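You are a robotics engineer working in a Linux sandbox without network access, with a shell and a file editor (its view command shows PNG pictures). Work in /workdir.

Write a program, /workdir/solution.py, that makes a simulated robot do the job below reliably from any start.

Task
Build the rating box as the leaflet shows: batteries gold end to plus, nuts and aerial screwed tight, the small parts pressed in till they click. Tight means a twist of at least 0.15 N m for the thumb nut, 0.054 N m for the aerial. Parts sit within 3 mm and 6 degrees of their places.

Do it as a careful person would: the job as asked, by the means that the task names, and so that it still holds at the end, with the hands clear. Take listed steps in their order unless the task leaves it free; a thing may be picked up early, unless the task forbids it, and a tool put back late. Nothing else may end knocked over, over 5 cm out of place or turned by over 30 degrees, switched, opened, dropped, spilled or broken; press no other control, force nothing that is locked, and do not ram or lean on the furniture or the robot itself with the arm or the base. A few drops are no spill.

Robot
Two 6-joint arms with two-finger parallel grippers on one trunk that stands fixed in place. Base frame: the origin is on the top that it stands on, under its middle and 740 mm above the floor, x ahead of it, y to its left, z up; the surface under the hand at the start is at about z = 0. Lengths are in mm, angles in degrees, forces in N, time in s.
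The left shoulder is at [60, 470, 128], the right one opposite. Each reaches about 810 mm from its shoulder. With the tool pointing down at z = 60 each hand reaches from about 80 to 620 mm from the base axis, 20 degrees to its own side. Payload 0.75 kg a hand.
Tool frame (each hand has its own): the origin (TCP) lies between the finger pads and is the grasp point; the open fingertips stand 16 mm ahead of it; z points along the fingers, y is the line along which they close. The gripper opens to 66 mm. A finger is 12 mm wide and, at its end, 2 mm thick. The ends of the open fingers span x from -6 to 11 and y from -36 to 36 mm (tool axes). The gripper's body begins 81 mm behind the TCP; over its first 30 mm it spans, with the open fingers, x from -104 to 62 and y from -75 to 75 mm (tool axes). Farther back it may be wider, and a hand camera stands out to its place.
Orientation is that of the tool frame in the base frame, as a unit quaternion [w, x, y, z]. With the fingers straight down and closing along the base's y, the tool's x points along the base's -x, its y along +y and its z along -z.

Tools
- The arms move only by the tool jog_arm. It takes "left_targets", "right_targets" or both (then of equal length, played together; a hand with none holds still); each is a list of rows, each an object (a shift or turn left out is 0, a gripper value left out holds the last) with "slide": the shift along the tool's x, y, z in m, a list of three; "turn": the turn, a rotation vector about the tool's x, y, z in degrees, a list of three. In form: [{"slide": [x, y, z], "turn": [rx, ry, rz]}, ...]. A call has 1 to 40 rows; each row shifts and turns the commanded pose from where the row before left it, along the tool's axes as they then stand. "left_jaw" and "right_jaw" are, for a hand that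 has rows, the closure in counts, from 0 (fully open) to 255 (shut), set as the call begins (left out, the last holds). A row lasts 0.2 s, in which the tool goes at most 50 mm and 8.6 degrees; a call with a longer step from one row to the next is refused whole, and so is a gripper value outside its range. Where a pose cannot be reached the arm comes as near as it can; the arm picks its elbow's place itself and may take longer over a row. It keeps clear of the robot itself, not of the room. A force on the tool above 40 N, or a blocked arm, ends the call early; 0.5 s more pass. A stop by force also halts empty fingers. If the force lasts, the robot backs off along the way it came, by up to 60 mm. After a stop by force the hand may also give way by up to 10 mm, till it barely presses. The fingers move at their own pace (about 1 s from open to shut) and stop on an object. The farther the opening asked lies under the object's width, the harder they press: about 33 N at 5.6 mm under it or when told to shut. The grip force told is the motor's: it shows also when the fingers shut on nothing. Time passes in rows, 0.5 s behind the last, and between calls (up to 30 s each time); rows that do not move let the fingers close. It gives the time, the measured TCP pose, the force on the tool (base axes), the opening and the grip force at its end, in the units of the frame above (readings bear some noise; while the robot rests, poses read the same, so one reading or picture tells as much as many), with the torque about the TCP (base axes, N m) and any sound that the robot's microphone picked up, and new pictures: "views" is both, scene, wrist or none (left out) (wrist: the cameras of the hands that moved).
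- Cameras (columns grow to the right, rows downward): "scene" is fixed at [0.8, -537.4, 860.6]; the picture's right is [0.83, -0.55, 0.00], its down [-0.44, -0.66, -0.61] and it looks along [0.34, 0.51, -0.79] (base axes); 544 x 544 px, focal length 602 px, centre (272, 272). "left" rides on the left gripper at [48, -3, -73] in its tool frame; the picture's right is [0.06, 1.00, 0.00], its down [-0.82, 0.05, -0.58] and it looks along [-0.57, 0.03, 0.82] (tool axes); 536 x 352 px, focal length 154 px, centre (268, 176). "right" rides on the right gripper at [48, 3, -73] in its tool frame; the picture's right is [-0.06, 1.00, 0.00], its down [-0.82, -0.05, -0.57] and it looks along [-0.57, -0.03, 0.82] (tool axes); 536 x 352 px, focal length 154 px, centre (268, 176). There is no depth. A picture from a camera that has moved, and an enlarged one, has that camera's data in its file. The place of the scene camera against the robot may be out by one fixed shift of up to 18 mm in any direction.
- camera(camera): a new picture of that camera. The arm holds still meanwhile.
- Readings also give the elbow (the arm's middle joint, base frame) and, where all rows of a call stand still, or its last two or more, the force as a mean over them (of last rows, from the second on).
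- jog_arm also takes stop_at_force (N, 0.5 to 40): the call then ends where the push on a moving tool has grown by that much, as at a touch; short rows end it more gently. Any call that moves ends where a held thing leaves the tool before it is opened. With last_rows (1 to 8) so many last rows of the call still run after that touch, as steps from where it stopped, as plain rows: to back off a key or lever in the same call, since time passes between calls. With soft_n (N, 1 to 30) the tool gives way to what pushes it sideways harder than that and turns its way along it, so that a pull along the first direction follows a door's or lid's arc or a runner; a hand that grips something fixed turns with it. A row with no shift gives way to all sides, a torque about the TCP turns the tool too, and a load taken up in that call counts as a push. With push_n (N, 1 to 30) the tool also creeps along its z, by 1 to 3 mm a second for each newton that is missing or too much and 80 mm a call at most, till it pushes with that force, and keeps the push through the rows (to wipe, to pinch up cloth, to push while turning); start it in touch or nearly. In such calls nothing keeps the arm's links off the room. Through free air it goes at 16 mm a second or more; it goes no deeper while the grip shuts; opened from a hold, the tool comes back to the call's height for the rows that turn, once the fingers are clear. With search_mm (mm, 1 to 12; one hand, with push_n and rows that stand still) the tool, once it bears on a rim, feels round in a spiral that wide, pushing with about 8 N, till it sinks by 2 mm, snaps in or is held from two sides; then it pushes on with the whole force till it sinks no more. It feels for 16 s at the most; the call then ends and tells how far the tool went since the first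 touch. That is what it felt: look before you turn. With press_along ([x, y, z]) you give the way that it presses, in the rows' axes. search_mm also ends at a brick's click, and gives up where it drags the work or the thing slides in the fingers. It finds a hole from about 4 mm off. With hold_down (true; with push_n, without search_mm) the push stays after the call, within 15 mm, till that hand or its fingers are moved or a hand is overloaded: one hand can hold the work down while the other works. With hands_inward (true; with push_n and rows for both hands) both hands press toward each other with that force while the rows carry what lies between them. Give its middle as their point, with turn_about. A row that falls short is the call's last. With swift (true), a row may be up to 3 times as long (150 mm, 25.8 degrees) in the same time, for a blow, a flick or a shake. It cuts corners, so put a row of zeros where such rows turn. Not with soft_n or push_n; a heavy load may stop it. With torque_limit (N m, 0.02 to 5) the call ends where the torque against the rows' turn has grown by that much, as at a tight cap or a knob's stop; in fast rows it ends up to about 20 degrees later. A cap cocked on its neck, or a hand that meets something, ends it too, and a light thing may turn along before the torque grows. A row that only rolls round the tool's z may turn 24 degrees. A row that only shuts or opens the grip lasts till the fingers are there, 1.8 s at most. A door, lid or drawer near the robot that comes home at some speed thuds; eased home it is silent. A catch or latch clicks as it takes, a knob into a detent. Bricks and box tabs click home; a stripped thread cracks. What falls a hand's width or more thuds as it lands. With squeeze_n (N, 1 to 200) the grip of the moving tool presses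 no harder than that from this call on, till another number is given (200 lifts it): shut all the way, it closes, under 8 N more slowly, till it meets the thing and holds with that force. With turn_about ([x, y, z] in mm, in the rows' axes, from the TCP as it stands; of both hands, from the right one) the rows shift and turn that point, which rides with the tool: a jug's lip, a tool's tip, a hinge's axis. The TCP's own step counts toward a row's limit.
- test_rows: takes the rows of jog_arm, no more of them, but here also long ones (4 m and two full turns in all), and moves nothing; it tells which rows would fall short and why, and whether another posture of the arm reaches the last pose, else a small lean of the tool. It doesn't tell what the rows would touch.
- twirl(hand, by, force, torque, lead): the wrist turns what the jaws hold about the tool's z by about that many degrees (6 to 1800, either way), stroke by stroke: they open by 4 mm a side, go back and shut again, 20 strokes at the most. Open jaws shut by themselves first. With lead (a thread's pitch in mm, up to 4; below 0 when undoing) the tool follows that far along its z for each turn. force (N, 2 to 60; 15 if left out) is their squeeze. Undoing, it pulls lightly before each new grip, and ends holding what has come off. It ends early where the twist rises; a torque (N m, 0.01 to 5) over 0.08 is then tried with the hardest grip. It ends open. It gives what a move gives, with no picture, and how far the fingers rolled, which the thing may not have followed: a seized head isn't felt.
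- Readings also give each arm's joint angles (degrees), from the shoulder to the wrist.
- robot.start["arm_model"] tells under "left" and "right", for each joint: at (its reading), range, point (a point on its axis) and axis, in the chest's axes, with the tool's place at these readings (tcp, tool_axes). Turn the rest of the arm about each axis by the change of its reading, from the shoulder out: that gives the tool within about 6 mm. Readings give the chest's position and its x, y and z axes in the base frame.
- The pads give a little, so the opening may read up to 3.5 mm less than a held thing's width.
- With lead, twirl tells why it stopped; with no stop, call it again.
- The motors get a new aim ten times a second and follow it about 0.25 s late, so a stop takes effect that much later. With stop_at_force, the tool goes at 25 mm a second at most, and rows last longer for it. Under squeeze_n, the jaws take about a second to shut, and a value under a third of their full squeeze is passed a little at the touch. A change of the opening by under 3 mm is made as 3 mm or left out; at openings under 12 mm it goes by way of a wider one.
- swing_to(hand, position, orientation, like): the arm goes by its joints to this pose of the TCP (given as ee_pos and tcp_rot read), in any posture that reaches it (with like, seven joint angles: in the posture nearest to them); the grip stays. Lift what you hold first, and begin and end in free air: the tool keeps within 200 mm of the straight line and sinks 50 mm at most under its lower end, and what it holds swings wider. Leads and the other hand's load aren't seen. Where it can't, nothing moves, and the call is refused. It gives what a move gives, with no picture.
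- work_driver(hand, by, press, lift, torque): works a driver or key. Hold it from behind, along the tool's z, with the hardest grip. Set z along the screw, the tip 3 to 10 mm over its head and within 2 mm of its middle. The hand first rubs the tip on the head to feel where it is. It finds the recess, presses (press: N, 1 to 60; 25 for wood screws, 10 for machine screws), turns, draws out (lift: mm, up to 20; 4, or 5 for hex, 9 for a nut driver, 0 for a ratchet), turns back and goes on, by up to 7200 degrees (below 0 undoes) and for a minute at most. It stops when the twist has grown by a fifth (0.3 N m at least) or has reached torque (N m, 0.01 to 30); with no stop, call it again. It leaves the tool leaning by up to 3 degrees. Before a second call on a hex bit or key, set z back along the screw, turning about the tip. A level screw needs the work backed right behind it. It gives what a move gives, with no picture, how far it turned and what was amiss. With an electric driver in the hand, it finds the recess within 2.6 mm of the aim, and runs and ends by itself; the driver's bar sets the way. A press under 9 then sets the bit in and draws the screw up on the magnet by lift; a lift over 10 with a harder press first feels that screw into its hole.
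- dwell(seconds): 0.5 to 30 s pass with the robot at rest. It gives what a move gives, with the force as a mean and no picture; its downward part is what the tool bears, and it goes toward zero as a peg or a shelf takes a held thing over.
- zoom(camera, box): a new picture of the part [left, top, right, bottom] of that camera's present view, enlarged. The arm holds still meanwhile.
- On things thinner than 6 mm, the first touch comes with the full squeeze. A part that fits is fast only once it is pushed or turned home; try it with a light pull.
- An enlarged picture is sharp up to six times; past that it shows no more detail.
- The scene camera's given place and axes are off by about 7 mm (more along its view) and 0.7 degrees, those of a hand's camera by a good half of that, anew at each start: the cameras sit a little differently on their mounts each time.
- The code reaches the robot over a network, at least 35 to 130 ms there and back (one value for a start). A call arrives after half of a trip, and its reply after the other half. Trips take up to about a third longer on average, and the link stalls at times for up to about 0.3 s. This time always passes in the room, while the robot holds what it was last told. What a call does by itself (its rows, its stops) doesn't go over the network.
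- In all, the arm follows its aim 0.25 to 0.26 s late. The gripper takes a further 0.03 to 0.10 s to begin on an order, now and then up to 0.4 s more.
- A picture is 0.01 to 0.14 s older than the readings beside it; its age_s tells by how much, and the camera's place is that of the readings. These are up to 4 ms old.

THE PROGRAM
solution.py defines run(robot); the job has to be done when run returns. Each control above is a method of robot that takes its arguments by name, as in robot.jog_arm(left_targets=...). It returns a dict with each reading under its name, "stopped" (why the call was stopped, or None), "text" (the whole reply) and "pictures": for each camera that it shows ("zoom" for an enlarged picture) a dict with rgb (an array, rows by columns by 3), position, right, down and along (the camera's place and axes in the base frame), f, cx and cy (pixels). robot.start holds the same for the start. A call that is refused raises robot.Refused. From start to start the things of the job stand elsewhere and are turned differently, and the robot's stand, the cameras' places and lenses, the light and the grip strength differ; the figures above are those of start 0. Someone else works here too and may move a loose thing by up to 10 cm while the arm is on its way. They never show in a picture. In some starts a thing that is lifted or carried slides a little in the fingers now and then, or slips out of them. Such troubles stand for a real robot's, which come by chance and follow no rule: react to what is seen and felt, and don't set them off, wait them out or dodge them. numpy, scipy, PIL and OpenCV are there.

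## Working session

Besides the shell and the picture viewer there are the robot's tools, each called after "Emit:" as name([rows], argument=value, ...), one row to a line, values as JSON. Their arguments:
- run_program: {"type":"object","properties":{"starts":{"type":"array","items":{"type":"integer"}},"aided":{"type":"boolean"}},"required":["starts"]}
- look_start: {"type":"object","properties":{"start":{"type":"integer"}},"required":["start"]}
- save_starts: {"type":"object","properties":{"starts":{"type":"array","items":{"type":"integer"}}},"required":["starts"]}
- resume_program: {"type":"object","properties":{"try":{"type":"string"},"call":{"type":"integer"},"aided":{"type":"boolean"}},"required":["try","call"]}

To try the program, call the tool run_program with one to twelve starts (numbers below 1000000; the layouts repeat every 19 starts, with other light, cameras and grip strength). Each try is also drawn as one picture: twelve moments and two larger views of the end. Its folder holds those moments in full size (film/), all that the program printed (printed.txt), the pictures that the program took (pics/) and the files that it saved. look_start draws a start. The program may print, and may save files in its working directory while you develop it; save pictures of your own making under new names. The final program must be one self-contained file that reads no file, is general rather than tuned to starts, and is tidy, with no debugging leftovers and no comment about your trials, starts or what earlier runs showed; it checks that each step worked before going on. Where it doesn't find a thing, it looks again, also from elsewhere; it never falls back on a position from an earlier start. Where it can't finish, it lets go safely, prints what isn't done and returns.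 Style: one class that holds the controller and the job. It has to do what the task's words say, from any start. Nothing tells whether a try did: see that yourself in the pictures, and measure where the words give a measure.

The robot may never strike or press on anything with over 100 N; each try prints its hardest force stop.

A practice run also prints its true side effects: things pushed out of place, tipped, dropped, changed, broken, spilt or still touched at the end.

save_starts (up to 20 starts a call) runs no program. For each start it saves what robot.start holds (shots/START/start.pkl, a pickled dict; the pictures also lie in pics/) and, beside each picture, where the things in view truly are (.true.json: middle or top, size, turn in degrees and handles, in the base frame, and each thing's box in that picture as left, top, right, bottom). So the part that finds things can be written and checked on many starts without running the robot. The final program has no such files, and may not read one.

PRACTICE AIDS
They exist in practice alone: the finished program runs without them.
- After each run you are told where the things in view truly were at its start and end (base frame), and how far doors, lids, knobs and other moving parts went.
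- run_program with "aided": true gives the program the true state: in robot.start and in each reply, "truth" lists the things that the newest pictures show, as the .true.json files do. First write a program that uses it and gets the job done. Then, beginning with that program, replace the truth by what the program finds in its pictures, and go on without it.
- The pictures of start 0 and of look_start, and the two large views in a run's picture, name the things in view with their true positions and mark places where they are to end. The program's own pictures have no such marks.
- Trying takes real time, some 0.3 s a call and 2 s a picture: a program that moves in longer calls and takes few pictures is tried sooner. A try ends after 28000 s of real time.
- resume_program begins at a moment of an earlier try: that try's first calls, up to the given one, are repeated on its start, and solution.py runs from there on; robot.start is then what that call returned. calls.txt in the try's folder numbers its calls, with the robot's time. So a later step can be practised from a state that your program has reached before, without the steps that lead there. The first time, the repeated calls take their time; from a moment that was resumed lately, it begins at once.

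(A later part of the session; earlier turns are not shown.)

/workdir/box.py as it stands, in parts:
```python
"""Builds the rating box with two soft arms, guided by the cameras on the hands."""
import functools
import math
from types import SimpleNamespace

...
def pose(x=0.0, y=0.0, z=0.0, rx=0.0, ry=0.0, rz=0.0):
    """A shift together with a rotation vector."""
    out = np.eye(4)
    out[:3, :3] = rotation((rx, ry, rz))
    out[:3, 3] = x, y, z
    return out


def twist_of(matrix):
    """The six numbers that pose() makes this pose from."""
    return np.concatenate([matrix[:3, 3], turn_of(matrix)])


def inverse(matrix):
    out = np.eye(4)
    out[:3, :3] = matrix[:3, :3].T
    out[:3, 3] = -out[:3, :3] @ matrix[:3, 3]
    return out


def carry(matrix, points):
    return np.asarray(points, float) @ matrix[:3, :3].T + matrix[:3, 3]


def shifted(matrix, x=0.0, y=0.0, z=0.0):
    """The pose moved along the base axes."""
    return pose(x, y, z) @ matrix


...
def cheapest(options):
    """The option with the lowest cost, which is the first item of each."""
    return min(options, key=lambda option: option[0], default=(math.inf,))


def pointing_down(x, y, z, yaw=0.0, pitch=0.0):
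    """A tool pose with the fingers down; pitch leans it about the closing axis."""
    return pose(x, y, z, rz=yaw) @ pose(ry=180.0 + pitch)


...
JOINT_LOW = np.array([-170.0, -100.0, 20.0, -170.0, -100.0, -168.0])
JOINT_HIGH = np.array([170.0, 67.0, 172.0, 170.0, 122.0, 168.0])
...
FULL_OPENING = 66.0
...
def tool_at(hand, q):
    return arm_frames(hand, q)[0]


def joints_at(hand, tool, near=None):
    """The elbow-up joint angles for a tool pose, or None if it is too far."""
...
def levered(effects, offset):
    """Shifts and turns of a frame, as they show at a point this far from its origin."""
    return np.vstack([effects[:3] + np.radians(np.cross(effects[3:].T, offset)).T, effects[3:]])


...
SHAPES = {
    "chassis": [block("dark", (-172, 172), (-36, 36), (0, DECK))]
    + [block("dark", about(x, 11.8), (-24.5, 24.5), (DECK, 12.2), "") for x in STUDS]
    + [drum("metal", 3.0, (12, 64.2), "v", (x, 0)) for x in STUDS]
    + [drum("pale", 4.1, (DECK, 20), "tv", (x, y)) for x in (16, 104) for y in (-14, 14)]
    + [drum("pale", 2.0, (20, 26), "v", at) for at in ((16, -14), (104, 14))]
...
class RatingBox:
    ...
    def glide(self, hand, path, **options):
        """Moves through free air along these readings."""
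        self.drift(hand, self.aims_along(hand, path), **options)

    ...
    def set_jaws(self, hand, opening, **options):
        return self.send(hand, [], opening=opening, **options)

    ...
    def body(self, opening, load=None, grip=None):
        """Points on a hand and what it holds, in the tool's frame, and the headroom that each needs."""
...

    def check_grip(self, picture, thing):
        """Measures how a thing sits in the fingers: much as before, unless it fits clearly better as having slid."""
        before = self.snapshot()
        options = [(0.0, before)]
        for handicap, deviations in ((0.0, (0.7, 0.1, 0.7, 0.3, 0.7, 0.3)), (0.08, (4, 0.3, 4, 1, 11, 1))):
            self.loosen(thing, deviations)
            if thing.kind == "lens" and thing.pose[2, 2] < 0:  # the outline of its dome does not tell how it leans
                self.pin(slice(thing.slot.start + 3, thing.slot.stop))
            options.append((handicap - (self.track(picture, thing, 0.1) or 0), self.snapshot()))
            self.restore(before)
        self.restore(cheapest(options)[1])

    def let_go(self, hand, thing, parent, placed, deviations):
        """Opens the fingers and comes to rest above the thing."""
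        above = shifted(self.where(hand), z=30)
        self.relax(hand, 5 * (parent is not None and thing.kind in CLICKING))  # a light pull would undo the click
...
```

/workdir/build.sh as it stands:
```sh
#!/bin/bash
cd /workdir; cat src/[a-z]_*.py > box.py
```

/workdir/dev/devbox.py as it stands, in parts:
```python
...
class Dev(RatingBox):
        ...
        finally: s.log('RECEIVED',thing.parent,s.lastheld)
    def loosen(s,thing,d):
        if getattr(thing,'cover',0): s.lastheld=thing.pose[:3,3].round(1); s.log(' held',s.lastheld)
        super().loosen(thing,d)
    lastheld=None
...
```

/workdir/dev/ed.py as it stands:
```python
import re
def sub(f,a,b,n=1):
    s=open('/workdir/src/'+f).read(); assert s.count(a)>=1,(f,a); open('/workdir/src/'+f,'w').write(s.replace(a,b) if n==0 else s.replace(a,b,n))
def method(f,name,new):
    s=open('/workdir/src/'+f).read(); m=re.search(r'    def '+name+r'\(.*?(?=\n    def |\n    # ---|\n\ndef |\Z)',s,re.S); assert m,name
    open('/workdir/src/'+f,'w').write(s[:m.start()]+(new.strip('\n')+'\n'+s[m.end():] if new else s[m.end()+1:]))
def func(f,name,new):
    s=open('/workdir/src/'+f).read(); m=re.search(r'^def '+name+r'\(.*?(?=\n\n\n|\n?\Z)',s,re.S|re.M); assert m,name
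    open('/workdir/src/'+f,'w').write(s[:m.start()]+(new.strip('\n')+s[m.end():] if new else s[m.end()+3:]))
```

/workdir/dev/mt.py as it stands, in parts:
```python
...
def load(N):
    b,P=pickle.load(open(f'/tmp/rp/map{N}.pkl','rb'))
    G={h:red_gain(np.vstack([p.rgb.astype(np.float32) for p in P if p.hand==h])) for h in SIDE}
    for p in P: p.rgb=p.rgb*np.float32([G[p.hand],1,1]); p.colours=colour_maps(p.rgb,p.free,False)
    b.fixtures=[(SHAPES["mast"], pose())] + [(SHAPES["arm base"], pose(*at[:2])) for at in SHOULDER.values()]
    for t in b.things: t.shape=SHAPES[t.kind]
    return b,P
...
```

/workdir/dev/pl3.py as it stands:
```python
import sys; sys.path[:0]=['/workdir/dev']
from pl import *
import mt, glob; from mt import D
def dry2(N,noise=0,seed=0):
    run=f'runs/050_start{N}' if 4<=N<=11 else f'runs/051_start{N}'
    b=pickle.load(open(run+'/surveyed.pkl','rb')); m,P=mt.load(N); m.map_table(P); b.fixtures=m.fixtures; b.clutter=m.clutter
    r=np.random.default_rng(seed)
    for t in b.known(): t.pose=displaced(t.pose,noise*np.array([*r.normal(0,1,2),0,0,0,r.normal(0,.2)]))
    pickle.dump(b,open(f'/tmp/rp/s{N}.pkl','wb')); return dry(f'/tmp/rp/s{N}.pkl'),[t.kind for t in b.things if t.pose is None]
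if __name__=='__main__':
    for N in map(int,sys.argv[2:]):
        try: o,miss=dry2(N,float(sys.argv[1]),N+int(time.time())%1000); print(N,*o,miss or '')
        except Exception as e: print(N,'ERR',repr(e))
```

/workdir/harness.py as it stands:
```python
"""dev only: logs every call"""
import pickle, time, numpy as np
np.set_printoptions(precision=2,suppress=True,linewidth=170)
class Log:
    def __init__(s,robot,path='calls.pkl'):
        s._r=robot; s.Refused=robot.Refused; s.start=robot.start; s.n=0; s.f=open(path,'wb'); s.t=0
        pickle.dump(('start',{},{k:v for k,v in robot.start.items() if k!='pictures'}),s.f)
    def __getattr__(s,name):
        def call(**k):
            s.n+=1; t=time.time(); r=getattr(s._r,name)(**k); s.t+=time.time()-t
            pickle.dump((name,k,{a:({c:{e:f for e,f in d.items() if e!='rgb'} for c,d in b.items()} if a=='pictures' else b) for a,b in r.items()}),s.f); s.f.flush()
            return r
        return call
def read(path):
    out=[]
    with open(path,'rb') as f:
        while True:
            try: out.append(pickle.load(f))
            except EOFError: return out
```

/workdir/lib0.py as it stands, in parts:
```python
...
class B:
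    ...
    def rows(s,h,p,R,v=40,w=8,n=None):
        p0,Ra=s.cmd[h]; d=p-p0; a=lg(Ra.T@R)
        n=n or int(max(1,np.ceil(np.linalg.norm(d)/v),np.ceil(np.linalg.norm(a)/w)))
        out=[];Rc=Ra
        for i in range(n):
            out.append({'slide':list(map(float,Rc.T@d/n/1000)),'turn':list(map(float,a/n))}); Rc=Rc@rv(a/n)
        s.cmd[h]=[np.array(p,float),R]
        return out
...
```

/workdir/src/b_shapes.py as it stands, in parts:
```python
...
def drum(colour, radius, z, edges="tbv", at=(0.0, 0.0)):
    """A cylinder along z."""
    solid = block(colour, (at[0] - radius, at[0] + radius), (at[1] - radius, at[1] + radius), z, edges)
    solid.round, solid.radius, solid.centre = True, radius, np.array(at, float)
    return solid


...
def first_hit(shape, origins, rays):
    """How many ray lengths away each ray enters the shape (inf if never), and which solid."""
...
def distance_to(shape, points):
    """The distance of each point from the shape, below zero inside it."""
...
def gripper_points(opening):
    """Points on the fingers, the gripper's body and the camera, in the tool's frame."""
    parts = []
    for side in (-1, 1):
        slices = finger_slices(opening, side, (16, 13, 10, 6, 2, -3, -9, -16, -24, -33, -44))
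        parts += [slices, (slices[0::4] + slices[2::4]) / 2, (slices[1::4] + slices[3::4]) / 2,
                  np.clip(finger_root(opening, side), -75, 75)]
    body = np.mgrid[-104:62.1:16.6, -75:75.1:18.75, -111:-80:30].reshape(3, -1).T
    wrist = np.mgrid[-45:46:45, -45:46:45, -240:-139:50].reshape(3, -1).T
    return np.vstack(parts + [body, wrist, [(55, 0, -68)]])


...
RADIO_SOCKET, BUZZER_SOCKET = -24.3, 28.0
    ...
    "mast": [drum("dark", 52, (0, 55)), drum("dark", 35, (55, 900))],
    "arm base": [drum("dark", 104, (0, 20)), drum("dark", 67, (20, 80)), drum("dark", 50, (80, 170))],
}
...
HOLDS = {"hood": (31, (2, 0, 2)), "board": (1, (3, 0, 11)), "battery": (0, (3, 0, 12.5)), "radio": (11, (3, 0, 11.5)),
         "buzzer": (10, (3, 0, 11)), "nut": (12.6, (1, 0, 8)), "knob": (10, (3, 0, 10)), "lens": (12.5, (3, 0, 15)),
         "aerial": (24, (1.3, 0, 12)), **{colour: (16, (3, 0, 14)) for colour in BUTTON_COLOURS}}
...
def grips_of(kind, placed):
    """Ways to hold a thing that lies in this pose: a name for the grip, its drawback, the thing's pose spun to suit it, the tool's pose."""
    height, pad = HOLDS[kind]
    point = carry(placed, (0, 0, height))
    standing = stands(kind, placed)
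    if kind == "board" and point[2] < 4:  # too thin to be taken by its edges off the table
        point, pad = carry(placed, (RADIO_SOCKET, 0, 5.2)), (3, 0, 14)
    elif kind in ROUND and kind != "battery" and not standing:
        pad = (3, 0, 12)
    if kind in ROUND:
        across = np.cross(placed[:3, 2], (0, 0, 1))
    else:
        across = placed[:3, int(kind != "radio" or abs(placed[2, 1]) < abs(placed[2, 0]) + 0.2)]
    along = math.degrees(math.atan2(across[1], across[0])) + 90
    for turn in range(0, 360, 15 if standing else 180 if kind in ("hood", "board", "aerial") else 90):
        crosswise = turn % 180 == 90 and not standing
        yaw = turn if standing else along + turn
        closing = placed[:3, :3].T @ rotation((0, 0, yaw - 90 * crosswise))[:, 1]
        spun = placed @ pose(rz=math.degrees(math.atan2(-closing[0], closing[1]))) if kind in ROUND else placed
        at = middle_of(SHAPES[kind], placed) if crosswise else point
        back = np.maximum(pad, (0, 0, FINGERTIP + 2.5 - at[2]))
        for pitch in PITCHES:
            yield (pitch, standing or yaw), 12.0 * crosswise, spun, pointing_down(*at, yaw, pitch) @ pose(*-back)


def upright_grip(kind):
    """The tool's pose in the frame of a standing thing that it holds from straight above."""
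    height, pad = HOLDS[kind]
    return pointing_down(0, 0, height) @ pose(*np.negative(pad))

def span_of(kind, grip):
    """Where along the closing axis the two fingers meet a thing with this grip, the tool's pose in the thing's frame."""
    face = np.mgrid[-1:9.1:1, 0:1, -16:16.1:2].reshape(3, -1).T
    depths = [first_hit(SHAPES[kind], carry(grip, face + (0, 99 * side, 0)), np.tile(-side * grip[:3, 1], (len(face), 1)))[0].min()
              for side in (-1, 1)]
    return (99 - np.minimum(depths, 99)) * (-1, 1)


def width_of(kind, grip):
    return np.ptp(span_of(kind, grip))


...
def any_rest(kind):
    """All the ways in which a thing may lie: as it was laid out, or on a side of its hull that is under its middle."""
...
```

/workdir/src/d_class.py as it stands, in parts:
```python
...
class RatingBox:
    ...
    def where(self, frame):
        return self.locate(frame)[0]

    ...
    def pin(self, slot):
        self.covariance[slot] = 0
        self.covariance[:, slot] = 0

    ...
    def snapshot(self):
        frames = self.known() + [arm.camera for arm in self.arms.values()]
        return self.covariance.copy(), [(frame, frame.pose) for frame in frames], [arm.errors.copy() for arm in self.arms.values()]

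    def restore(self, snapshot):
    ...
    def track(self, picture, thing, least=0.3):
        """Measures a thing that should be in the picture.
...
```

```bash
cd /workdir; cat > dev/sc.py <<'E'
import sys; sys.path[:0]=['/workdir/dev']
from devbox import *
import collections
O=pickle.load(open('/workdir/runs/054_start33/probe.pkl','rb')); why=collections.Counter(); D=[]
for c,u,z,yaw,pitch,t in O:
    m=re.search(r'\(row (\d+): (.*?); short by ([\d.]+) mm',t)
    if not m: why['none']+=1; continue
    n=int(m[1]); why[m[2],n>7,c[0]>0]+=1
    if n>7 and 'body' in m[2]:
        r=250-10*(n-8)+min(float(m[3]),10); D.append((c,u,z,yaw,pitch,r))
if __name__=='__main__':
    print(why)
    P=gripper_points(66)
    for base in (True,False):
        S=SHAPES['arm base' if base else 'mast']; rows=[]
        for c,u,z,yaw,pitch,r in D:
            if (c[0]>0)!=base: continue
            T=pointing_down(*(c+r*u),z,yaw,pitch); W=carry(T,P)-(*c,0); d=distance_to(S,W); k=d.argmin()
            way=T[:3,:3].T@(*-u,0); rows.append((z,pitch,round(math.degrees(math.atan2(way[1],way[0]))),r,d.min(),P[k].round(),W[k,2].round(),joints_at('left',T)[1:3].round()))
        print('base' if base else 'mast',len(rows),np.percentile([x[4] for x in rows],[0,10,50,90,100]).round())
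        for x in sorted([x for x in rows if x[1]==0 and x[0]<60],key=lambda x:(x[0],x[2]))[::2]: print(*x[:4],round(x[4]),*x[5:])
E
python dev/sc.py
```

```text
Counter({("the arm would meet the robot's body", True, np.True_): 440, ("the arm would meet the robot's body", True, np.False_): 159, 'none': 29, ('the arm would meet the other arm', False, np.False_): 12, ('joint 6 at its end (1 is at the shoulder)', True, np.False_): 6, ("the arm would meet the robot's body", False, np.False_): 3, ("the arm would meet the robot's body", False, np.True_): 1})
base 440 [-41.  -8.  18.  33.  48.]
6 0 -160 166.0 2 [-104.  -56. -111.] 117.0 [-17. 156.]
6 0 -152 159.0 -13 [-104.  -75. -111.] 117.0 [-18. 157.]
6 0 -131 180 7 [-104.  -75.  -81.] 87.0 [-14. 153.]
6 0 -126 184.0 10 [-104.  -75.  -81.] 87.0 [-13. 153.]
6 0 -109 185.0 28 [-16. -53. -24.] 30.0 [-13. 153.]
6 0 -82 194.0 33 [ 28. -75. -44.] 50.0 [-11. 151.]
6 0 -50 174.0 12 [ 62. -75. -81.] 87.0 [-15. 155.]
6 0 -36 169.0 13 [ 62. -75. -81.] 87.0 [-16. 155.]
6 0 -27 167.0 21 [ 62. -75. -81.] 87.0 [-17. 156.]
6 0 20 169.0 31 [ 62.  56. -81.] 87.0 [-16. 155.]
6 0 32 169.0 17 [ 62.  75. -81.] 87.0 [-16. 155.]
6 0 72 189.0 30 [ 28.  75. -44.] 50.0 [-12. 152.]
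6 0 81 189.0 31 [ 28.  75. -44.] 50.0 [-12. 152.]
6 0 109 188.0 30 [-30.  75. -44.] 50.0 [-13. 152.]
6 0 134 167.0 -4 [-104.   75. -111.] 117.0 [-17. 156.]
6 0 166 165.0 6 [-104.   38. -111.] 117.0 [-17. 156.]
30 0 -125 170 14 [-104.  -75. -111.] 141.0 [-21. 153.]
30 0 -100 174.0 29 [ -8. -43.  -3.] 33.0 [-21. 152.]
30 0 -75 180 34 [ 13. -43.  -3.] 33.0 [-19. 151.]
30 0 -30 165.0 31 [  62.  -75. -111.] 141.0 [-23. 154.]
30 0 15 150.0 30 [11. 39.  6.] 24.0 [-26. 156.]
30 0 35 168.0 29 [  62.   75. -111.] 141.0 [-22. 153.]
30 0 54 164.0 17 [  62.   75. -111.] 141.0 [-23. 154.]
30 0 58 178.0 33 [  62.   75. -111.] 141.0 [-20. 152.]
30 0 84 179.0 33 [13. 43. -3.] 33.0 [-19. 152.]
30 0 99 179.0 34 [-8. 43. -3.] 33.0 [-19. 152.]
30 0 116 175.0 28 [-30.  75. -44.] 74.0 [-20. 152.]
30 0 117 166.0 19 [-30.  75. -44.] 74.0 [-22. 154.]
mast 159 [-34. -31. -21.  -5.   2.]
6 0 -136 100 -29 [ -71.  -75. -111.] 117.0 [26. 97.]
6 0 -120 116.0 -9 [ -54.  -75. -111.] 117.0 [ 15. 116.]
6 0 -100 114.0 -5 [-30. -75. -44.] 50.0 [ 19. 109.]
6 0 -91 110 -5 [ 28. -75. -44.] 50.0 [ 15. 115.]
6 0 -26 87.0 -19 [  62.  -38. -111.] 117.0 [34. 84.]
6 0 110 117.0 -5 [-30.  75. -44.] 50.0 [ 14. 117.]
6 0 144 90 -31 [ -71.   56. -111.] 117.0 [35. 82.]
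30 0 -167 116.0 -24 [-104.  -19. -111.] 141.0 [ 12. 115.]
30 0 -101 104.0 -8 [ -21.  -75. -111.] 141.0 [23. 97.]
30 0 -87 100 -9 [  12.  -75. -111.] 141.0 [ 18. 106.]
30 0 -73 104.0 -11 [  29.  -75. -111.] 141.0 [ 19. 104.]
30 0 -18 78.0 -22 [  62.  -19. -111.] 141.0 [ 19. 103.]
30 0 30 80 -27 [  62.   38. -111.] 141.0 [ 20. 102.]
30 0 59 100 -23 [  45.   75. -111.] 141.0 [24. 96.]
30 0 81 105.0 -6 [  12.   75. -111.] 141.0 [ 13. 113.]
30 0 96 104.0 -6 [  -4.   75. -111.] 141.0 [ 14. 111.]
30 0 126 99.0 -29 [ -54.   75. -111.] 141.0 [ 14. 111.]
30 0 135 90 -24 [ -71.   56. -111.] 141.0 [28. 89.]
30 0 141 90 -34 [ -71.   56. -111.] 141.0 [ 16. 109.]
```

```bash
cd /workdir; cat > solution.py <<'E'
import sys,os; sys.path[:0]=['/workdir/dev']
from devbox import *
def run(robot):
    b=Dev(Log(robot)); out=[]; hand='left'; arm=b.arms[hand]
    b.glide(hand,[joints_at(hand,pointing_down(330,300,200))])
    def test(tools):
        rows=[]; at=tool_at(hand,arm.aim)
        for t in tools:
            d=twist_of(inverse(at)@t); rows.append({'slide':(d[:3]/1000).tolist(),'turn':d[3:].tolist()}); at=t
        return robot.test_rows(left_targets=rows)
    B=pose(207,428,18,rz=-95); u=np.array([147,-42,0])/153
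    def margin(tool):
        far=shifted(tool,*(60*u)); q=joints_at(hand,shifted(far,z=60))
        if q is None or (q<JOINT_LOW).any() or (q>JOINT_HIGH).any(): return 'lim'
        r=test([tool_at(hand,x) for x in np.linspace(arm.aim,q,7)[1:]]+[shifted(tool,*(k*u)) for k in range(60,-61,-10)])
        m=re.search(r'\(row (\d+): (.*?); short by ([\d.]+) mm',r['text'])
        return '60+' if not m else f'{-(60-10*(int(m[1])-7)+min(float(m[3]),10)):.0f}'+('' if 'body' in m[2] else 'j')
    with open('log.txt','w') as f:
      for opening in (66,54,24):
        b.set_jaws(hand,opening,rest=5)
        for name,point,yaws in [(f'edge{o}',(o,0,1),(-95,85)) for o in (0,36)]+[('buzz',(28,0,5),(-50,-25,0,155,180))]:
            for yaw in yaws:
                print(opening,name,yaw,*[f'{p}:{margin(pointing_down(*carry(B,point),yaw,p)@pose(-3,0,-11))}' for p in (-44,-32,-20,-10,0,10,20,35)],file=f)
E
```

```text
(no output)
```

Emit:
run_program(starts=[33], aided=true)

```text
start 33: the program ran to its end; ended at 16 s after 193 calls; force stops 0; side effects: none; picture: runs/055_start33/film.png
truly, at the start (base frame, mm): rating box chassis middle [362.0, 137.0, 33.0], turned -88.0 degrees; circuit board middle [207.0, 428.0, 22.0], turned -95.0 degrees; rating box hood middle [485.0, 165.0, 28.0], turned 89.0 degrees; battery middle [426.0, 419.0, 15.0], turned -119.0 degrees; battery middle [470.0, 395.0, 15.0], turned -119.0 degrees; radio module middle [191.0, 107.0, 8.0], turned 126.0 degrees; buzzer middle [109.0, 41.0, 8.0], turned -12.0 degrees; thumb nut middle [85.0, 182.0, 9.0], turned -146.0 degrees; thumb nut middle [250.0, 17.0, 9.0], turned -140.0 degrees; red push button middle [208.0, -289.0, 12.0], turned -73.0 degrees; orange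 push button middle [384.0, -112.0, 12.0], turned 6.0 degrees; yellow push button middle [538.0, -166.0, 12.0], turned -146.0 degrees; green push button middle [466.0, -160.0, 12.0], turned -98.0 degrees; blue push button middle [326.0, -80.0, 12.0], turned 165.0 degrees; volume knob middle [105.0, -61.0, 9.0], turned 140.0 degrees; lamp lens middle [273.0, -51.0, 10.0], turned 105.0 degrees
truly, at the end (base frame, mm): rating box chassis middle [362.0, 137.0, 33.0], turned -88.0 degrees; circuit board middle [207.0, 428.0, 22.0], turned -95.0 degrees; rating box hood middle [485.0, 165.0, 28.0], turned 89.0 degrees; battery middle [426.0, 419.0, 15.0], turned -119.0 degrees; battery middle [470.0, 395.0, 15.0], turned -119.0 degrees; radio module middle [191.0, 107.0, 8.0], turned 126.0 degrees; buzzer middle [109.0, 41.0, 8.0], turned -12.0 degrees; thumb nut middle [85.0, 182.0, 9.0], turned -146.0 degrees; thumb nut middle [250.0, 17.0, 9.0], turned -140.0 degrees; red push button middle [208.0, -289.0, 12.0], turned -73.0 degrees; orange push button middle [384.0, -112.0, 12.0], turned 6.0 degrees; yellow push button middle [538.0, -166.0, 12.0], turned -146.0 degrees; green push button middle [466.0, -160.0, 12.0], turned -98.0 degrees; blue push button middle [326.0, -80.0, 12.0], turned 165.0 degrees; volume knob middle [105.0, -61.0, 9.0], turned 140.0 degrees; lamp lens middle [273.0, -51.0, 10.0], turned 105.0 degrees
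```

```bash
cd /workdir; cat runs/055_start33/log.txt; grep -E 'PLAN board|settle 14' runs/052_start33/log.txt | cut -c1-120
```

```text
66 edge0 -95 -44:-35 -32:-20 -20:-20 -10:-20 0:-20 10:-20 20:-19 35:-17
66 edge0 85 -44:-15 -32:-18 -20:-19 -10:-20 0:-20 10:-19 20:-20 35:-37
66 edge36 -95 -44:-37 -32:-20 -20:-20 -10:-20 0:-17 10:-10 20:-8 35:3
66 edge36 85 -44:6 -32:0 -20:-9 -10:-13 0:-18 10:-20 20:-20 35:-38
66 buzz -50 -44:-50 -32:-40 -20:-18 -10:-6 0:10 10:24 20:30 35:32
66 buzz -25 -44:-70 -32:-58 -20:6 -10:21 0:33 10:44 20:45 35:50
66 buzz 0 -44:-50 -32:-45 -20:-10 -10:0 0:13 10:23 20:30 35:31
66 buzz 155 -44:lim -32:lim -20:lim -10:lim 0:lim 10:lim 20:lim 35:lim
66 buzz 180 -44:lim -32:32 -20:30 -10:20 0:10 10:-6 20:-36 35:-70
54 edge0 -95 -44:-35 -32:-15 -20:-14 -10:-13 0:-15 10:-15 20:-13 35:-10
54 edge0 85 -44:-10 -32:-10 -20:-13 -10:-15 0:-13 10:-13 20:-15 35:-37
54 edge36 -95 -44:-37 -32:-16 -20:-17 -10:-15 0:-10 10:-8 20:0 35:10
54 edge36 85 -44:12 -32:4 -20:-4 -10:-9 0:-10 10:-15 20:-16 35:-38
54 buzz -50 -44:-50 -32:-40 -20:-17 -10:-6 0:10 10:24 20:30 35:32
54 buzz -25 -44:-70 -32:-58 -20:3 -10:16 0:30 10:42 20:43 35:44
54 buzz 0 -44:-50 -32:-45 -20:-10 -10:0 0:12 10:23 20:30 35:31
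54 buzz 155 -44:lim -32:lim -20:lim -10:lim 0:lim 10:lim 20:lim 35:lim
54 buzz 180 -44:lim -32:32 -20:30 -10:20 0:10 10:-6 20:-36 35:-70
24 edge0 -95 -44:-35 -32:-15 -20:2 -10:3 0:-0 10:-0 20:-0 35:2
24 edge0 85 -44:5 -32:1 -20:1 -10:-0 0:1 10:1 20:-0 35:-37
24 edge36 -95 -44:-37 -32:-10 -20:0 -10:-0 0:3 10:6 20:12 35:22
24 edge36 85 -44:25 -32:16 -20:10 -10:5 0:1 10:-0 20:0 35:-38
24 buzz -50 -44:-50 -32:-40 -20:-14 -10:-4 0:10 10:24 20:33 35:36
24 buzz -25 -44:-70 -32:-58 -20:0 -10:11 0:23 10:35 20:40 35:41
24 buzz 0 -44:-50 -32:-45 -20:-10 -10:0 0:12 10:23 20:33 35:34
24 buzz 155 -44:lim -32:lim -20:lim -10:lim 0:lim 10:lim 20:lim 35:lim
24 buzz 180 -44:lim -32:34 -20:30 -10:20 0:10 10:-6 20:-36 35:-70
108 PLAN board left cost 5.8 final True from [201. 432.  18.] to [359.  80.  20.] pitch 10 0s
131  settle 14 [ 9.8 -4.1 26.2] [-1.  -0.4  0.3]
146  settle 14 [ 7.4 -3.8 20.5] [-0.8 -0.8 -0.7]
164 PLAN board left cost 7.1 final True from [198. 429.  18.] to [360.  81.  20.] pitch 20 0s
188  settle 14 [ 10.3 -11.   27.8] [-0.8  0.   0.4]
203  settle 14 [ 9.2 -7.2 23.8] [-1.4 -0.8  0.2]
221 PLAN board left cost 7.4 final True from [198. 429.  18.] to [360.  81.  20.] pitch 20 0s
244  settle 14 [-1.2 -7.1 35.8] [-1.3 -1.4 -0.9]
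259  settle 14 [ 5.1  0.8 13.8] [ 0.7 -1.5 -0.4]
277 PLAN board left cost 8.4 final True from [198. 430.  18.] to [361.  81.  20.] pitch 20 1s
300  settle 14 [ 2.7 -4.5 28.7] [-0.4 -1.5 -0.4]
315  settle 14 [ 3.7  1.7 14.2] [ 0.4 -0.8 -0.1]
```

```bash
cd /workdir; cat > /tmp/sc2.py <<'E'
import sys; sys.path[:0]=['/workdir/dev']
from sc import *
import itertools
P=gripper_points(66); mar=.1*(16-P[:,2]); R=[];Z=[]
for c,u,z,yaw,pitch,r in D:
    if c[0]>0:
        W=carry(pointing_down(*(c+r*u),z,yaw,pitch),P)-(*c,0); R.append(np.hypot(W[:,0],W[:,1])); Z.append(W[:,2]-mar)
R,Z=np.array(R),np.array(Z); Hs=[20,30,40,50,60,70,80,100,130,170]
M={h:np.where(Z<h,R,999).min(1) for h in Hs}
best=[]
for h1,h2 in itertools.combinations(Hs[:-1],2):
  for r1 in range(100,150,4):
    for r2 in range(60,r1+1,4):
      for r3 in range(40,r2+1,6):
        e=np.max([r1-M[h1],r2-M[h2],r3-M[170]],0)  # >0: model blocks
        best.append((np.abs(e).mean()+6*np.maximum(-e,0).mean(),h1,r1,h2,r2,r3,np.percentile(e,[0,3,10,50,90,100]).round()))
for b in sorted(best,key=lambda b:b[0])[:5]: print(b)
print([b for b in best if b[1:6]==(20,108,80,72,70)])
E
python /tmp/sc2.py
```

```text
(np.float64(15.750654491856636), 70, 120, 100, 60, 40, array([-8., -3.,  0., 10., 33., 73.]))
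(np.float64(15.9113158563412), 70, 120, 100, 64, 40, array([-8., -3.,  0., 10., 33., 73.]))
(np.float64(16.03484117548018), 70, 120, 80, 60, 40, array([-12.,  -4.,  -0.,  10.,  33.,  73.]))
(np.float64(16.036476908477862), 70, 120, 100, 68, 40, array([-8., -3.,  0., 11., 33., 73.]))
(np.float64(16.08029572093473), 70, 120, 80, 64, 40, array([-12.,  -4.,  -0.,  10.,  33.,  73.]))
[(np.float64(86.0684762848816), 20, 108, 80, 72, 70, array([-45., -36., -30.,  -7.,  27.,  66.]))]
```

```bash
cd /workdir; cat > /tmp/e2.py <<'E'
import sys; sys.path[:0]=['/workdir/dev']
from ed import *
B,C,D,M,F,G,H,I='b_shapes.py c_vision.py d_class.py e_motion.py f_survey.py g_plan.py h_handle.py i_job.py'.split()
sub(B,'''    "arm base": [drum("dark", 104, (0, 20)), drum("dark", 67, (20, 80)), drum("dark", 50, (80, 170))],''',
'''    "arm base": [drum("dark", 120, (0, 70)), drum("dark", 66, (70, 100)), drum("dark", 50, (100, 170))],  # as the arm keeps off it''')
sub(B,'''            yield (pitch, standing or yaw), 12.0 * crosswise, spun, pointing_down(*at, yaw, pitch) @ pose(*-back)
''','''            yield (pitch, standing or yaw), 12.0 * crosswise, spun, pointing_down(*at, yaw, pitch) @ pose(*-back)
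    if kind == "board":  # where room is short, by the round socket from any side
        for yaw, pitch in itertools.product(range(0, 360, 30), (0, -10, 10)):
            tool = pointing_down(*carry(placed, (BUZZER_SOCKET, 0, 5.5)), along + yaw, pitch) @ pose(-3, 0, -14)
            yield (pitch, yaw, "socket"), 5.0, placed, tool
''')
sub('a_head.py','import functools\n','import functools\nimport itertools\n')
func(B,'span_of','''
def span_of(kind, grip):
    """Where along the closing axis the two fingers meet a thing with this grip, the tool's pose in the thing's frame."""
    face, wide = np.mgrid[-1:9.1:1, 0:1, -16:14.1:2].reshape(3, -1).T, FULL_OPENING / 2
    depths = [first_hit(SHAPES[kind], carry(grip, face + (0, wide * side, 0)), np.tile(-side * grip[:3, 1], (len(face), 1)))[0].min()
              for side in (-1, 1)]
    return (wide - np.minimum(depths, wide)) * (-1, 1)
''')
method(D,'loosen','''
    def loosen(self, thing, deviations, pivot=(0, 0, 0)):
        """Allows for a thing having shifted, and turned about this point of it."""
        changes = levered(np.diag(deviations), thing.pose[:3, :3] @ np.negative(pivot))
        self.covariance[thing.slot, thing.slot] += changes @ changes.T
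''')
method(H,'check_grip','''
    def check_grip(self, picture, thing):
        """Measures how a thing sits in the fingers: much as before, unless it fits far better as having turned or slid."""
        before = self.snapshot()
        options = [(0.0, before)]
        for handicap, deviations in ((0.0, (0.7, 0.1, 0.7, 0.3, 0.7, 0.3)), (0.15, (0.7, 0.1, 0.7, 0.5, 12, 0.5)), (0.4, (4, 0.3, 4, 1, 8, 1))):
            if cheapest(options)[0] < 2 * handicap - 1.1:
                break
            self.loosen(thing, deviations, (0, 0, HOLDS[thing.kind][0]))
            if thing.kind == "lens" and thing.pose[2, 2] < 0:  # the outline of its dome does not tell how it leans
                self.pin(slice(thing.slot.start + 3, thing.slot.stop))
            options.append((handicap - (self.track(picture, thing, 0.1) or 0), self.snapshot()))
            self.restore(before)
        self.restore(cheapest(options)[1])
''')
E
python /tmp/e2.py && ./build.sh; sed -i 's/def loosen(s,thing,d):/def loosen(s,thing,d,*a):/; s/super().loosen(thing,d)$/super().loosen(thing,d,*a)/' dev/devbox.py
python - <<'E'
import sys; sys.path[:0]=['/workdir']
from box import *
for k in SHAPES:
    if k in HOLDS:
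        for rest in any_rest(k):
            w=sorted({round(width_of(k,inverse(sp)@t)) for n,d,sp,t in grips_of(k,rest)}); print(k,round(math.degrees(math.acos(np.clip(rest[2,2],-1,1)))),w,end=' | ')
        print()
E
(OMP_NUM_THREADS=1 python dev/pl3.py 3 0 1 2 3 4 5 6 7 8 9 > /tmp/o1 &  OMP_NUM_THREADS=1 python dev/pl3.py 3 10 11 12 13 14 14 14 15 15 16 17 18 18 > /tmp/o2; wait); cat /tmp/o1 /tmp/o2 | sed -E 's/\([0-9]+s\)//g; s/[a-z]+:[lr][0-4] //g'
```

```text
hood 0 [56] | 
board 0 [12, 42] | board 0 [11, 12, 42] | board 180 [42, 54, 77, 79, 81, 82, 84, 85, 104] | 
battery 90 [14, 49] | battery 0 [14] | battery 90 [14, 49] | battery 180 [14] | 
radio 0 [20, 22, 26] | radio 56 [20, 22, 23, 24, 25] | radio 96 [17, 18, 22] | radio 180 [22, 26] | radio 37 [22, 23, 24, 26] | radio 96 [17, 26] | 
buzzer 0 [18] | buzzer 45 [18, 19] | buzzer 90 [15, 18] | buzzer 180 [18] | 
nut 0 [22] | nut 63 [22, 23, 24] | nut 90 [18, 22] | nut 180 [22] | 
knob 0 [21] | knob 90 [18, 21] | knob 180 [21] | 
lens 180 [16] | lens 130 [16, 20, 21] | lens 0 [16] | lens 48 [16, 19, 20] | lens 90 [16, 20] | 
aerial 0 [15] | aerial 90 [15] | aerial 180 [15] | 
red 0 [26] | red 72 [26, 27, 28] | red 90 [24, 26] | red 122 [26, 30] | red 180 [26] | 
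orange 0 [26] | orange 72 [26, 27, 28] | orange 90 [24, 26] | orange 122 [26, 30] | orange 180 [26] | 
yellow 0 [26] | yellow 72 [26, 27, 28] | yellow 90 [24, 26] | yellow 122 [26, 30] | yellow 180 [26] | 
green 0 [26] | green 72 [26, 27, 28] | green 90 [24, 26] | green 122 [26, 30] | green 180 [26] | 
blue 0 [26] | blue 72 [26, 27, 28] | blue 90 [24, 26] | blue 122 [26, 30] | blue 180 [26] | 
0 nut:r5 knob:l6 lens:l5hr1 
1 boar:l5 radi:l8sr1 nut:r8sr2 lens:r10sl5hr1 
2 nut:r7sl2 lens:r5hl1 aeri:r6sl1 
3 red:r8 oran:r5 lens:l6hr1 
4 nut:r5 lens:l6hr1 
5 buzz:l6 nut:r7sl2 oran:r5 lens:l5hr1 
6 nut:l8sl2 lens:r6hl1 aeri:r6sl1 
7 red:r6sl1 oran:r5 knob:r7sl2 lens:l5hr1 
8 buzz:l5 nut:l7sr2 lens:l6hr1 
9 lens:l6hr1 
10 radi:l5 nut:r7sl2 lens:r10sl5hr1 
11 buzz:l7sr2 nut:r7sl2 nut:l7sr2 lens:r10sl5hr1 
12 buzz:l5 knob:r8 lens:l5hr1 
13 nut:r7sl2 lens:r6hl2 
14 boar:l8 nut:l7sr2 red:r6sl1 oran:l7 yell:r6 lens:r5hl1 aeri:r7 
14 boar:l8 nut:l7sr3 red:r6sl1 oran:l8 yell:r7 gree:r5 lens:r5hl1 aeri:r8sl3 
14 boar:l8 nut:l8sr3 red:r6sl1 oran:r6sl1 yell:r8 gree:r5 lens:r5hl1 aeri:r8sl3 
15 batt:l6sr1 buzz:l8 hood:l7 nut:l7sr2 lens:r6hl1 aeri:r6sl1 
15 batt:l7sr1 buzz:l8 hood:l7sr1 nut:l7sr2 lens:r6hl1 aeri:r6sl1 
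16 nut:r7sl2 lens:l5hr1 
17 radi:l16 nut:r7sl2 red:r6sl1 oran:r7sl1 yell:r7 knob:l6 lens:r6hl1 aeri:r5 
18 batt:l6sr1 hood:l8sr1 nut:l7sr2 nut:r7sl2 lens:r5hl1 aeri:r6sl1 
18 batt:l6sr1 hood:l8sr1 nut:l7sr2 nut:r7sl2 lens:r5hl1 aeri:r6sl1 
```

```bash
cd /workdir; cat > /tmp/sc3.py <<'E'
import sys; sys.path[:0]=['/workdir/dev']
from sc import *
xs,ys=np.arange(-110,71,10),np.arange(0,81,10)
for zz in (-85,-111):
    G=np.array([(x,y,zz) for y in ys for x in xs],float); m=np.full(len(G),999.)
    for c,u,z,yaw,pitch,r in D:
        for s in (1,-1):
            W=carry(pointing_down(*(c+(r+1)*u),z,yaw,pitch),G*(1,s,1))-(*c,0); rho=np.hypot(W[:,0],W[:,1])
            m=np.minimum(m,rho-30 if c[0]==0 else np.where(W[:,2]<170,rho-np.where(W[:,2]<78,67,46),999))
    print(zz,'x=',*[f'{x:4d}' for x in xs])
    for y,row in zip(ys,m.reshape(len(ys),-1)): print(f'y={y:3d}  ',*[f'{v:4.0f}' for v in row])
E
python /tmp/sc3.py
```

```text
-85 x= -110 -100  -90  -80  -70  -60  -50  -40  -30  -20  -10    0   10   20   30   40   50   60   70
y=  0    -26  -17   -9    1   10   15   13   14   16   20   25   32   25   20   13    5   -4  -12  -19
y= 10    -28  -20  -11   -2    6    6    3    4    7   12   18   25   19   12    6    0   -8  -16  -24
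y= 20    -27  -23  -14   -6   -3   -4   -6   -6   -2    4   12   20   14    6   -1   -7  -11  -21  -29
y= 30    -31  -24  -19  -16  -12  -13  -16  -15   -9   -1    7   16    9    3   -6  -13  -20  -21  -27
y= 40    -30  -26  -24  -24  -20  -23  -26  -23  -14   -5    5   12    4   -4  -10  -15  -24  -27  -30
y= 50    -35  -29  -22  -26  -26  -26  -26  -22  -13   -4    5    9    1   -7  -16  -23  -25  -20  -24
y= 60    -39  -29  -27  -22  -28  -24  -27  -23  -14   -7   -0    1    1   -7  -15  -22  -26  -24  -25
y= 70    -40  -31  -28  -23  -27  -24  -22  -25  -21  -14   -8   -9   -9  -13  -17  -21  -27  -22  -28
y= 80    -36  -29  -23  -26  -27  -28  -23  -24  -25  -21  -17  -19  -19  -21  -26  -29  -26  -25  -26
-111 x= -110 -100  -90  -80  -70  -60  -50  -40  -30  -20  -10    0   10   20   30   40   50   60   70
y=  0    -22  -17   -9    1   10   17   15   13   14   16   20   22   16   12    5   -3  -12  -18  -20
y= 10    -28  -20  -11   -4    4    7    5    3    4    7   12   15    9    3   -0   -8  -15  -24  -27
y= 20    -24  -24  -18   -9   -3   -3   -4   -7   -6   -1    5    9    2   -5  -10  -12  -20  -29  -23
y= 30    -27  -26  -19  -16  -10  -12  -13  -16  -15   -9   -1    5   -3  -10  -18  -22  -19  -23  -26
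y= 40    -32  -25  -24  -24  -17  -21  -23  -26  -22  -13   -4   -1   -8  -14  -21  -28  -22  -27  -30
y= 50    -34  -24  -25  -29  -25  -23  -26  -25  -20  -12   -3   -4  -13  -21  -26  -21  -20  -22  -24
y= 60    -33  -32  -26  -21  -27  -24  -27  -27  -18  -10   -4   -4  -12  -19  -24  -26  -25  -24  -29
y= 70    -42  -39  -30  -23  -27  -24  -21  -23  -24  -16  -13   -8   -9  -17  -25  -25  -19  -28  -23
y= 80    -38  -36  -29  -27  -26  -28  -27  -24  -24  -25  -21  -17  -19  -22  -26  -29  -27  -22  -23
```

```bash
cd /workdir; cat > /tmp/e3.py <<'E'
import sys; sys.path[:0]=['/workdir/dev']
from ed import *
B='b_shapes.py'
sub(B,'''    wrist = np.mgrid''','''    body = body[(np.abs(body[:, 0] + 4) < 40) | (np.abs(body[:, 1]) < 40)]  # it is a cross, not a box
    wrist = np.mgrid''')
sub(B,'if kind == "board":  # where','if kind == "board" and placed[2, 2] > 0.9:  # where')
E
python /tmp/e3.py; ./build.sh; python /tmp/sc2.py | head -3
```

```text
(np.float64(13.348793646185966), 70, 120, 100, 92, 40, array([-7., -2.,  1., 10., 25., 56.]))
(np.float64(13.357356040370531), 70, 116, 100, 96, 40, array([-11.,  -5.,  -2.,   8.,  22.,  60.]))
(np.float64(13.362912971322402), 70, 116, 100, 92, 40, array([-11.,  -6.,  -2.,   8.,  21.,  56.]))
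```

```bash
cd /workdir && ls && wc -l src/*.py box.py && grep -n "drum(" src/*.py && cat solution.py
```

```text
__pycache__
ba.pkl
ba.py
box.py
build.sh
c1.pkl
c2.pkl
dev
dev.py
fit0.py
geo0.py
harness.py
kd.pkl
kin.py
lg.sh
lib0.py
mont.py
pics
runs
shots
solution.py
src
src_bak5
src_bak6
start0
t1.py
t2.py
t3.py
t4.py
t5.py
t6.py
v
   199 src/a_head.py
   356 src/b_shapes.py
   299 src/c_vision.py
   313 src/d_class.py
   176 src/e_motion.py
   187 src/f_survey.py
   118 src/g_plan.py
   413 src/h_handle.py
    96 src/i_job.py
  2157 box.py
  4314 total
src/b_shapes.py:12:def drum(colour, radius, z, edges="tbv", at=(0.0, 0.0)):
src/b_shapes.py:185:    + [drum("metal", 3.0, (12, 64.2), "v", (x, 0)) for x in STUDS]
src/b_shapes.py:186:    + [drum("pale", 4.1, (DECK, 20), "tv", (x, y)) for x in (16, 104) for y in (-14, 14)]
src/b_shapes.py:187:    + [drum("pale", 2.0, (20, 26), "v", at) for at in ((16, -14), (104, 14))]
src/b_shapes.py:191:    + [drum("dark", 10.1, on(ROOF), "h", (x, ROW)) for x in BUTTON_HOLES]
src/b_shapes.py:192:    + [drum("dark", 3.3, on(ROOF), "h", (x, 0)) for x in STUDS]
src/b_shapes.py:193:    + [drum("dark", 4.6, on(ROOF), "h", (LENS_HOLE, ROW)),
src/b_shapes.py:194:       drum("brass", 2.5, (ROOF, 53), "v", (AERIAL_STUD, ROW)),
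src/b_shapes.py:195:       drum("metal", 2.85, (ROOF, 55), "tv", (KNOB_SHAFT, ROW)),
src/b_shapes.py:199:              drum("any", 2.6, on(2), "h", (-44, -14)), drum("any", 2.6, on(2), "h", (44, 14)),
src/b_shapes.py:203:              drum("dark", 6.2, (2, 8), "tbv", (BUZZER_SOCKET, 0))],
src/b_shapes.py:204:    "battery": [drum("blue", 7, (-24.9, 9.7)), drum("brass", 7, (9.7, 24.1), "tv")],
src/b_shapes.py:207:    "buzzer": [drum("dark", 3.4, (0, 5.4), "v"), drum("dark", 8.8, (5.4, 15)), drum("pale", 1.7, on(15), "t")],
src/b_shapes.py:208:    "nut": [drum("brass", 7.1, (0, 7.3), "v"), drum("brass", 10.8, (7.3, 18)), drum("any", 2.8, on(18), "t")],
src/b_shapes.py:209:    "knob": [drum("dark", 10.3, (0, 17.1)), drum("metal", 8.05, (17.1, 18.4), "t")],
src/b_shapes.py:210:    "lens": [drum("pale", 8.05, (5.2, 15.8)), drum("pale", 5.5, (15.8, 20), ""),
src/b_shapes.py:211:             drum("dark", 4.5, (1.4, 5.2), "bv"), drum("dark", 3.3, (0, 1.4), "b")],
src/b_shapes.py:212:    "aerial": [drum("dark", 7.5, (0, 27.4)), drum("dark", 4.1, (27.4, 72), "tv"), drum("dark", 3.0, (72, 75), "t")],
src/b_shapes.py:213:    "mast": [drum("dark", 52, (0, 55)), drum("dark", 35, (55, 900))],
src/b_shapes.py:214:    "arm base": [drum("dark", 120, (0, 70)), drum("dark", 66, (70, 100)), drum("dark", 50, (100, 170))],  # as the arm keeps off it
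src/b_shapes.py:217:                        + SHAPES["hood"][1:] + [drum("metal", 3.0, (ROOF, 54.9), "v", (x, 0)) for x in STUDS])
src/b_shapes.py:218:SHAPES.update({colour: [drum(colour, 9.5, (0, 11), "v"), drum(colour, 13.2, (11, 19.3)), drum(colour, 10.5, (19.3, 23.6), "t")]
import sys,os; sys.path[:0]=['/workdir/dev']
from devbox import *
def run(robot):
    b=Dev(Log(robot)); out=[]; hand='left'; arm=b.arms[hand]
    b.glide(hand,[joints_at(hand,pointing_down(330,300,200))])
    def test(tools):
        rows=[]; at=tool_at(hand,arm.aim)
        for t in tools:
            d=twist_of(inverse(at)@t); rows.append({'slide':(d[:3]/1000).tolist(),'turn':d[3:].tolist()}); at=t
        return robot.test_rows(left_targets=rows)
    B=pose(207,428,18,rz=-95); u=np.array([147,-42,0])/153
    def margin(tool):
        far=shifted(tool,*(60*u)); q=joints_at(hand,shifted(far,z=60))
        if q is None or (q<JOINT_LOW).any() or (q>JOINT_HIGH).any(): return 'lim'
        r=test([tool_at(hand,x) for x in np.linspace(arm.aim,q,7)[1:]]+[shifted(tool,*(k*u)) for k in range(60,-61,-10)])
        m=re.search(r'\(row (\d+): (.*?); short by ([\d.]+) mm',r['text'])
        return '60+' if not m else f'{-(60-10*(int(m[1])-7)+min(float(m[3]),10)):.0f}'+('' if 'body' in m[2] else 'j')
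    with open('log.txt','w') as f:
      for opening in (66,54,24):
        b.set_jaws(hand,opening,rest=5)
        for name,point,yaws in [(f'edge{o}',(o,0,1),(-95,85)) for o in (0,36)]+[('buzz',(28,0,5),(-50,-25,0,155,180))]:
            for yaw in yaws:
                print(opening,name,yaw,*[f'{p}:{margin(pointing_down(*carry(B,point),yaw,p)@pose(-3,0,-11))}' for p in (-44,-32,-20,-10,0,10,20,35)],file=f)
```

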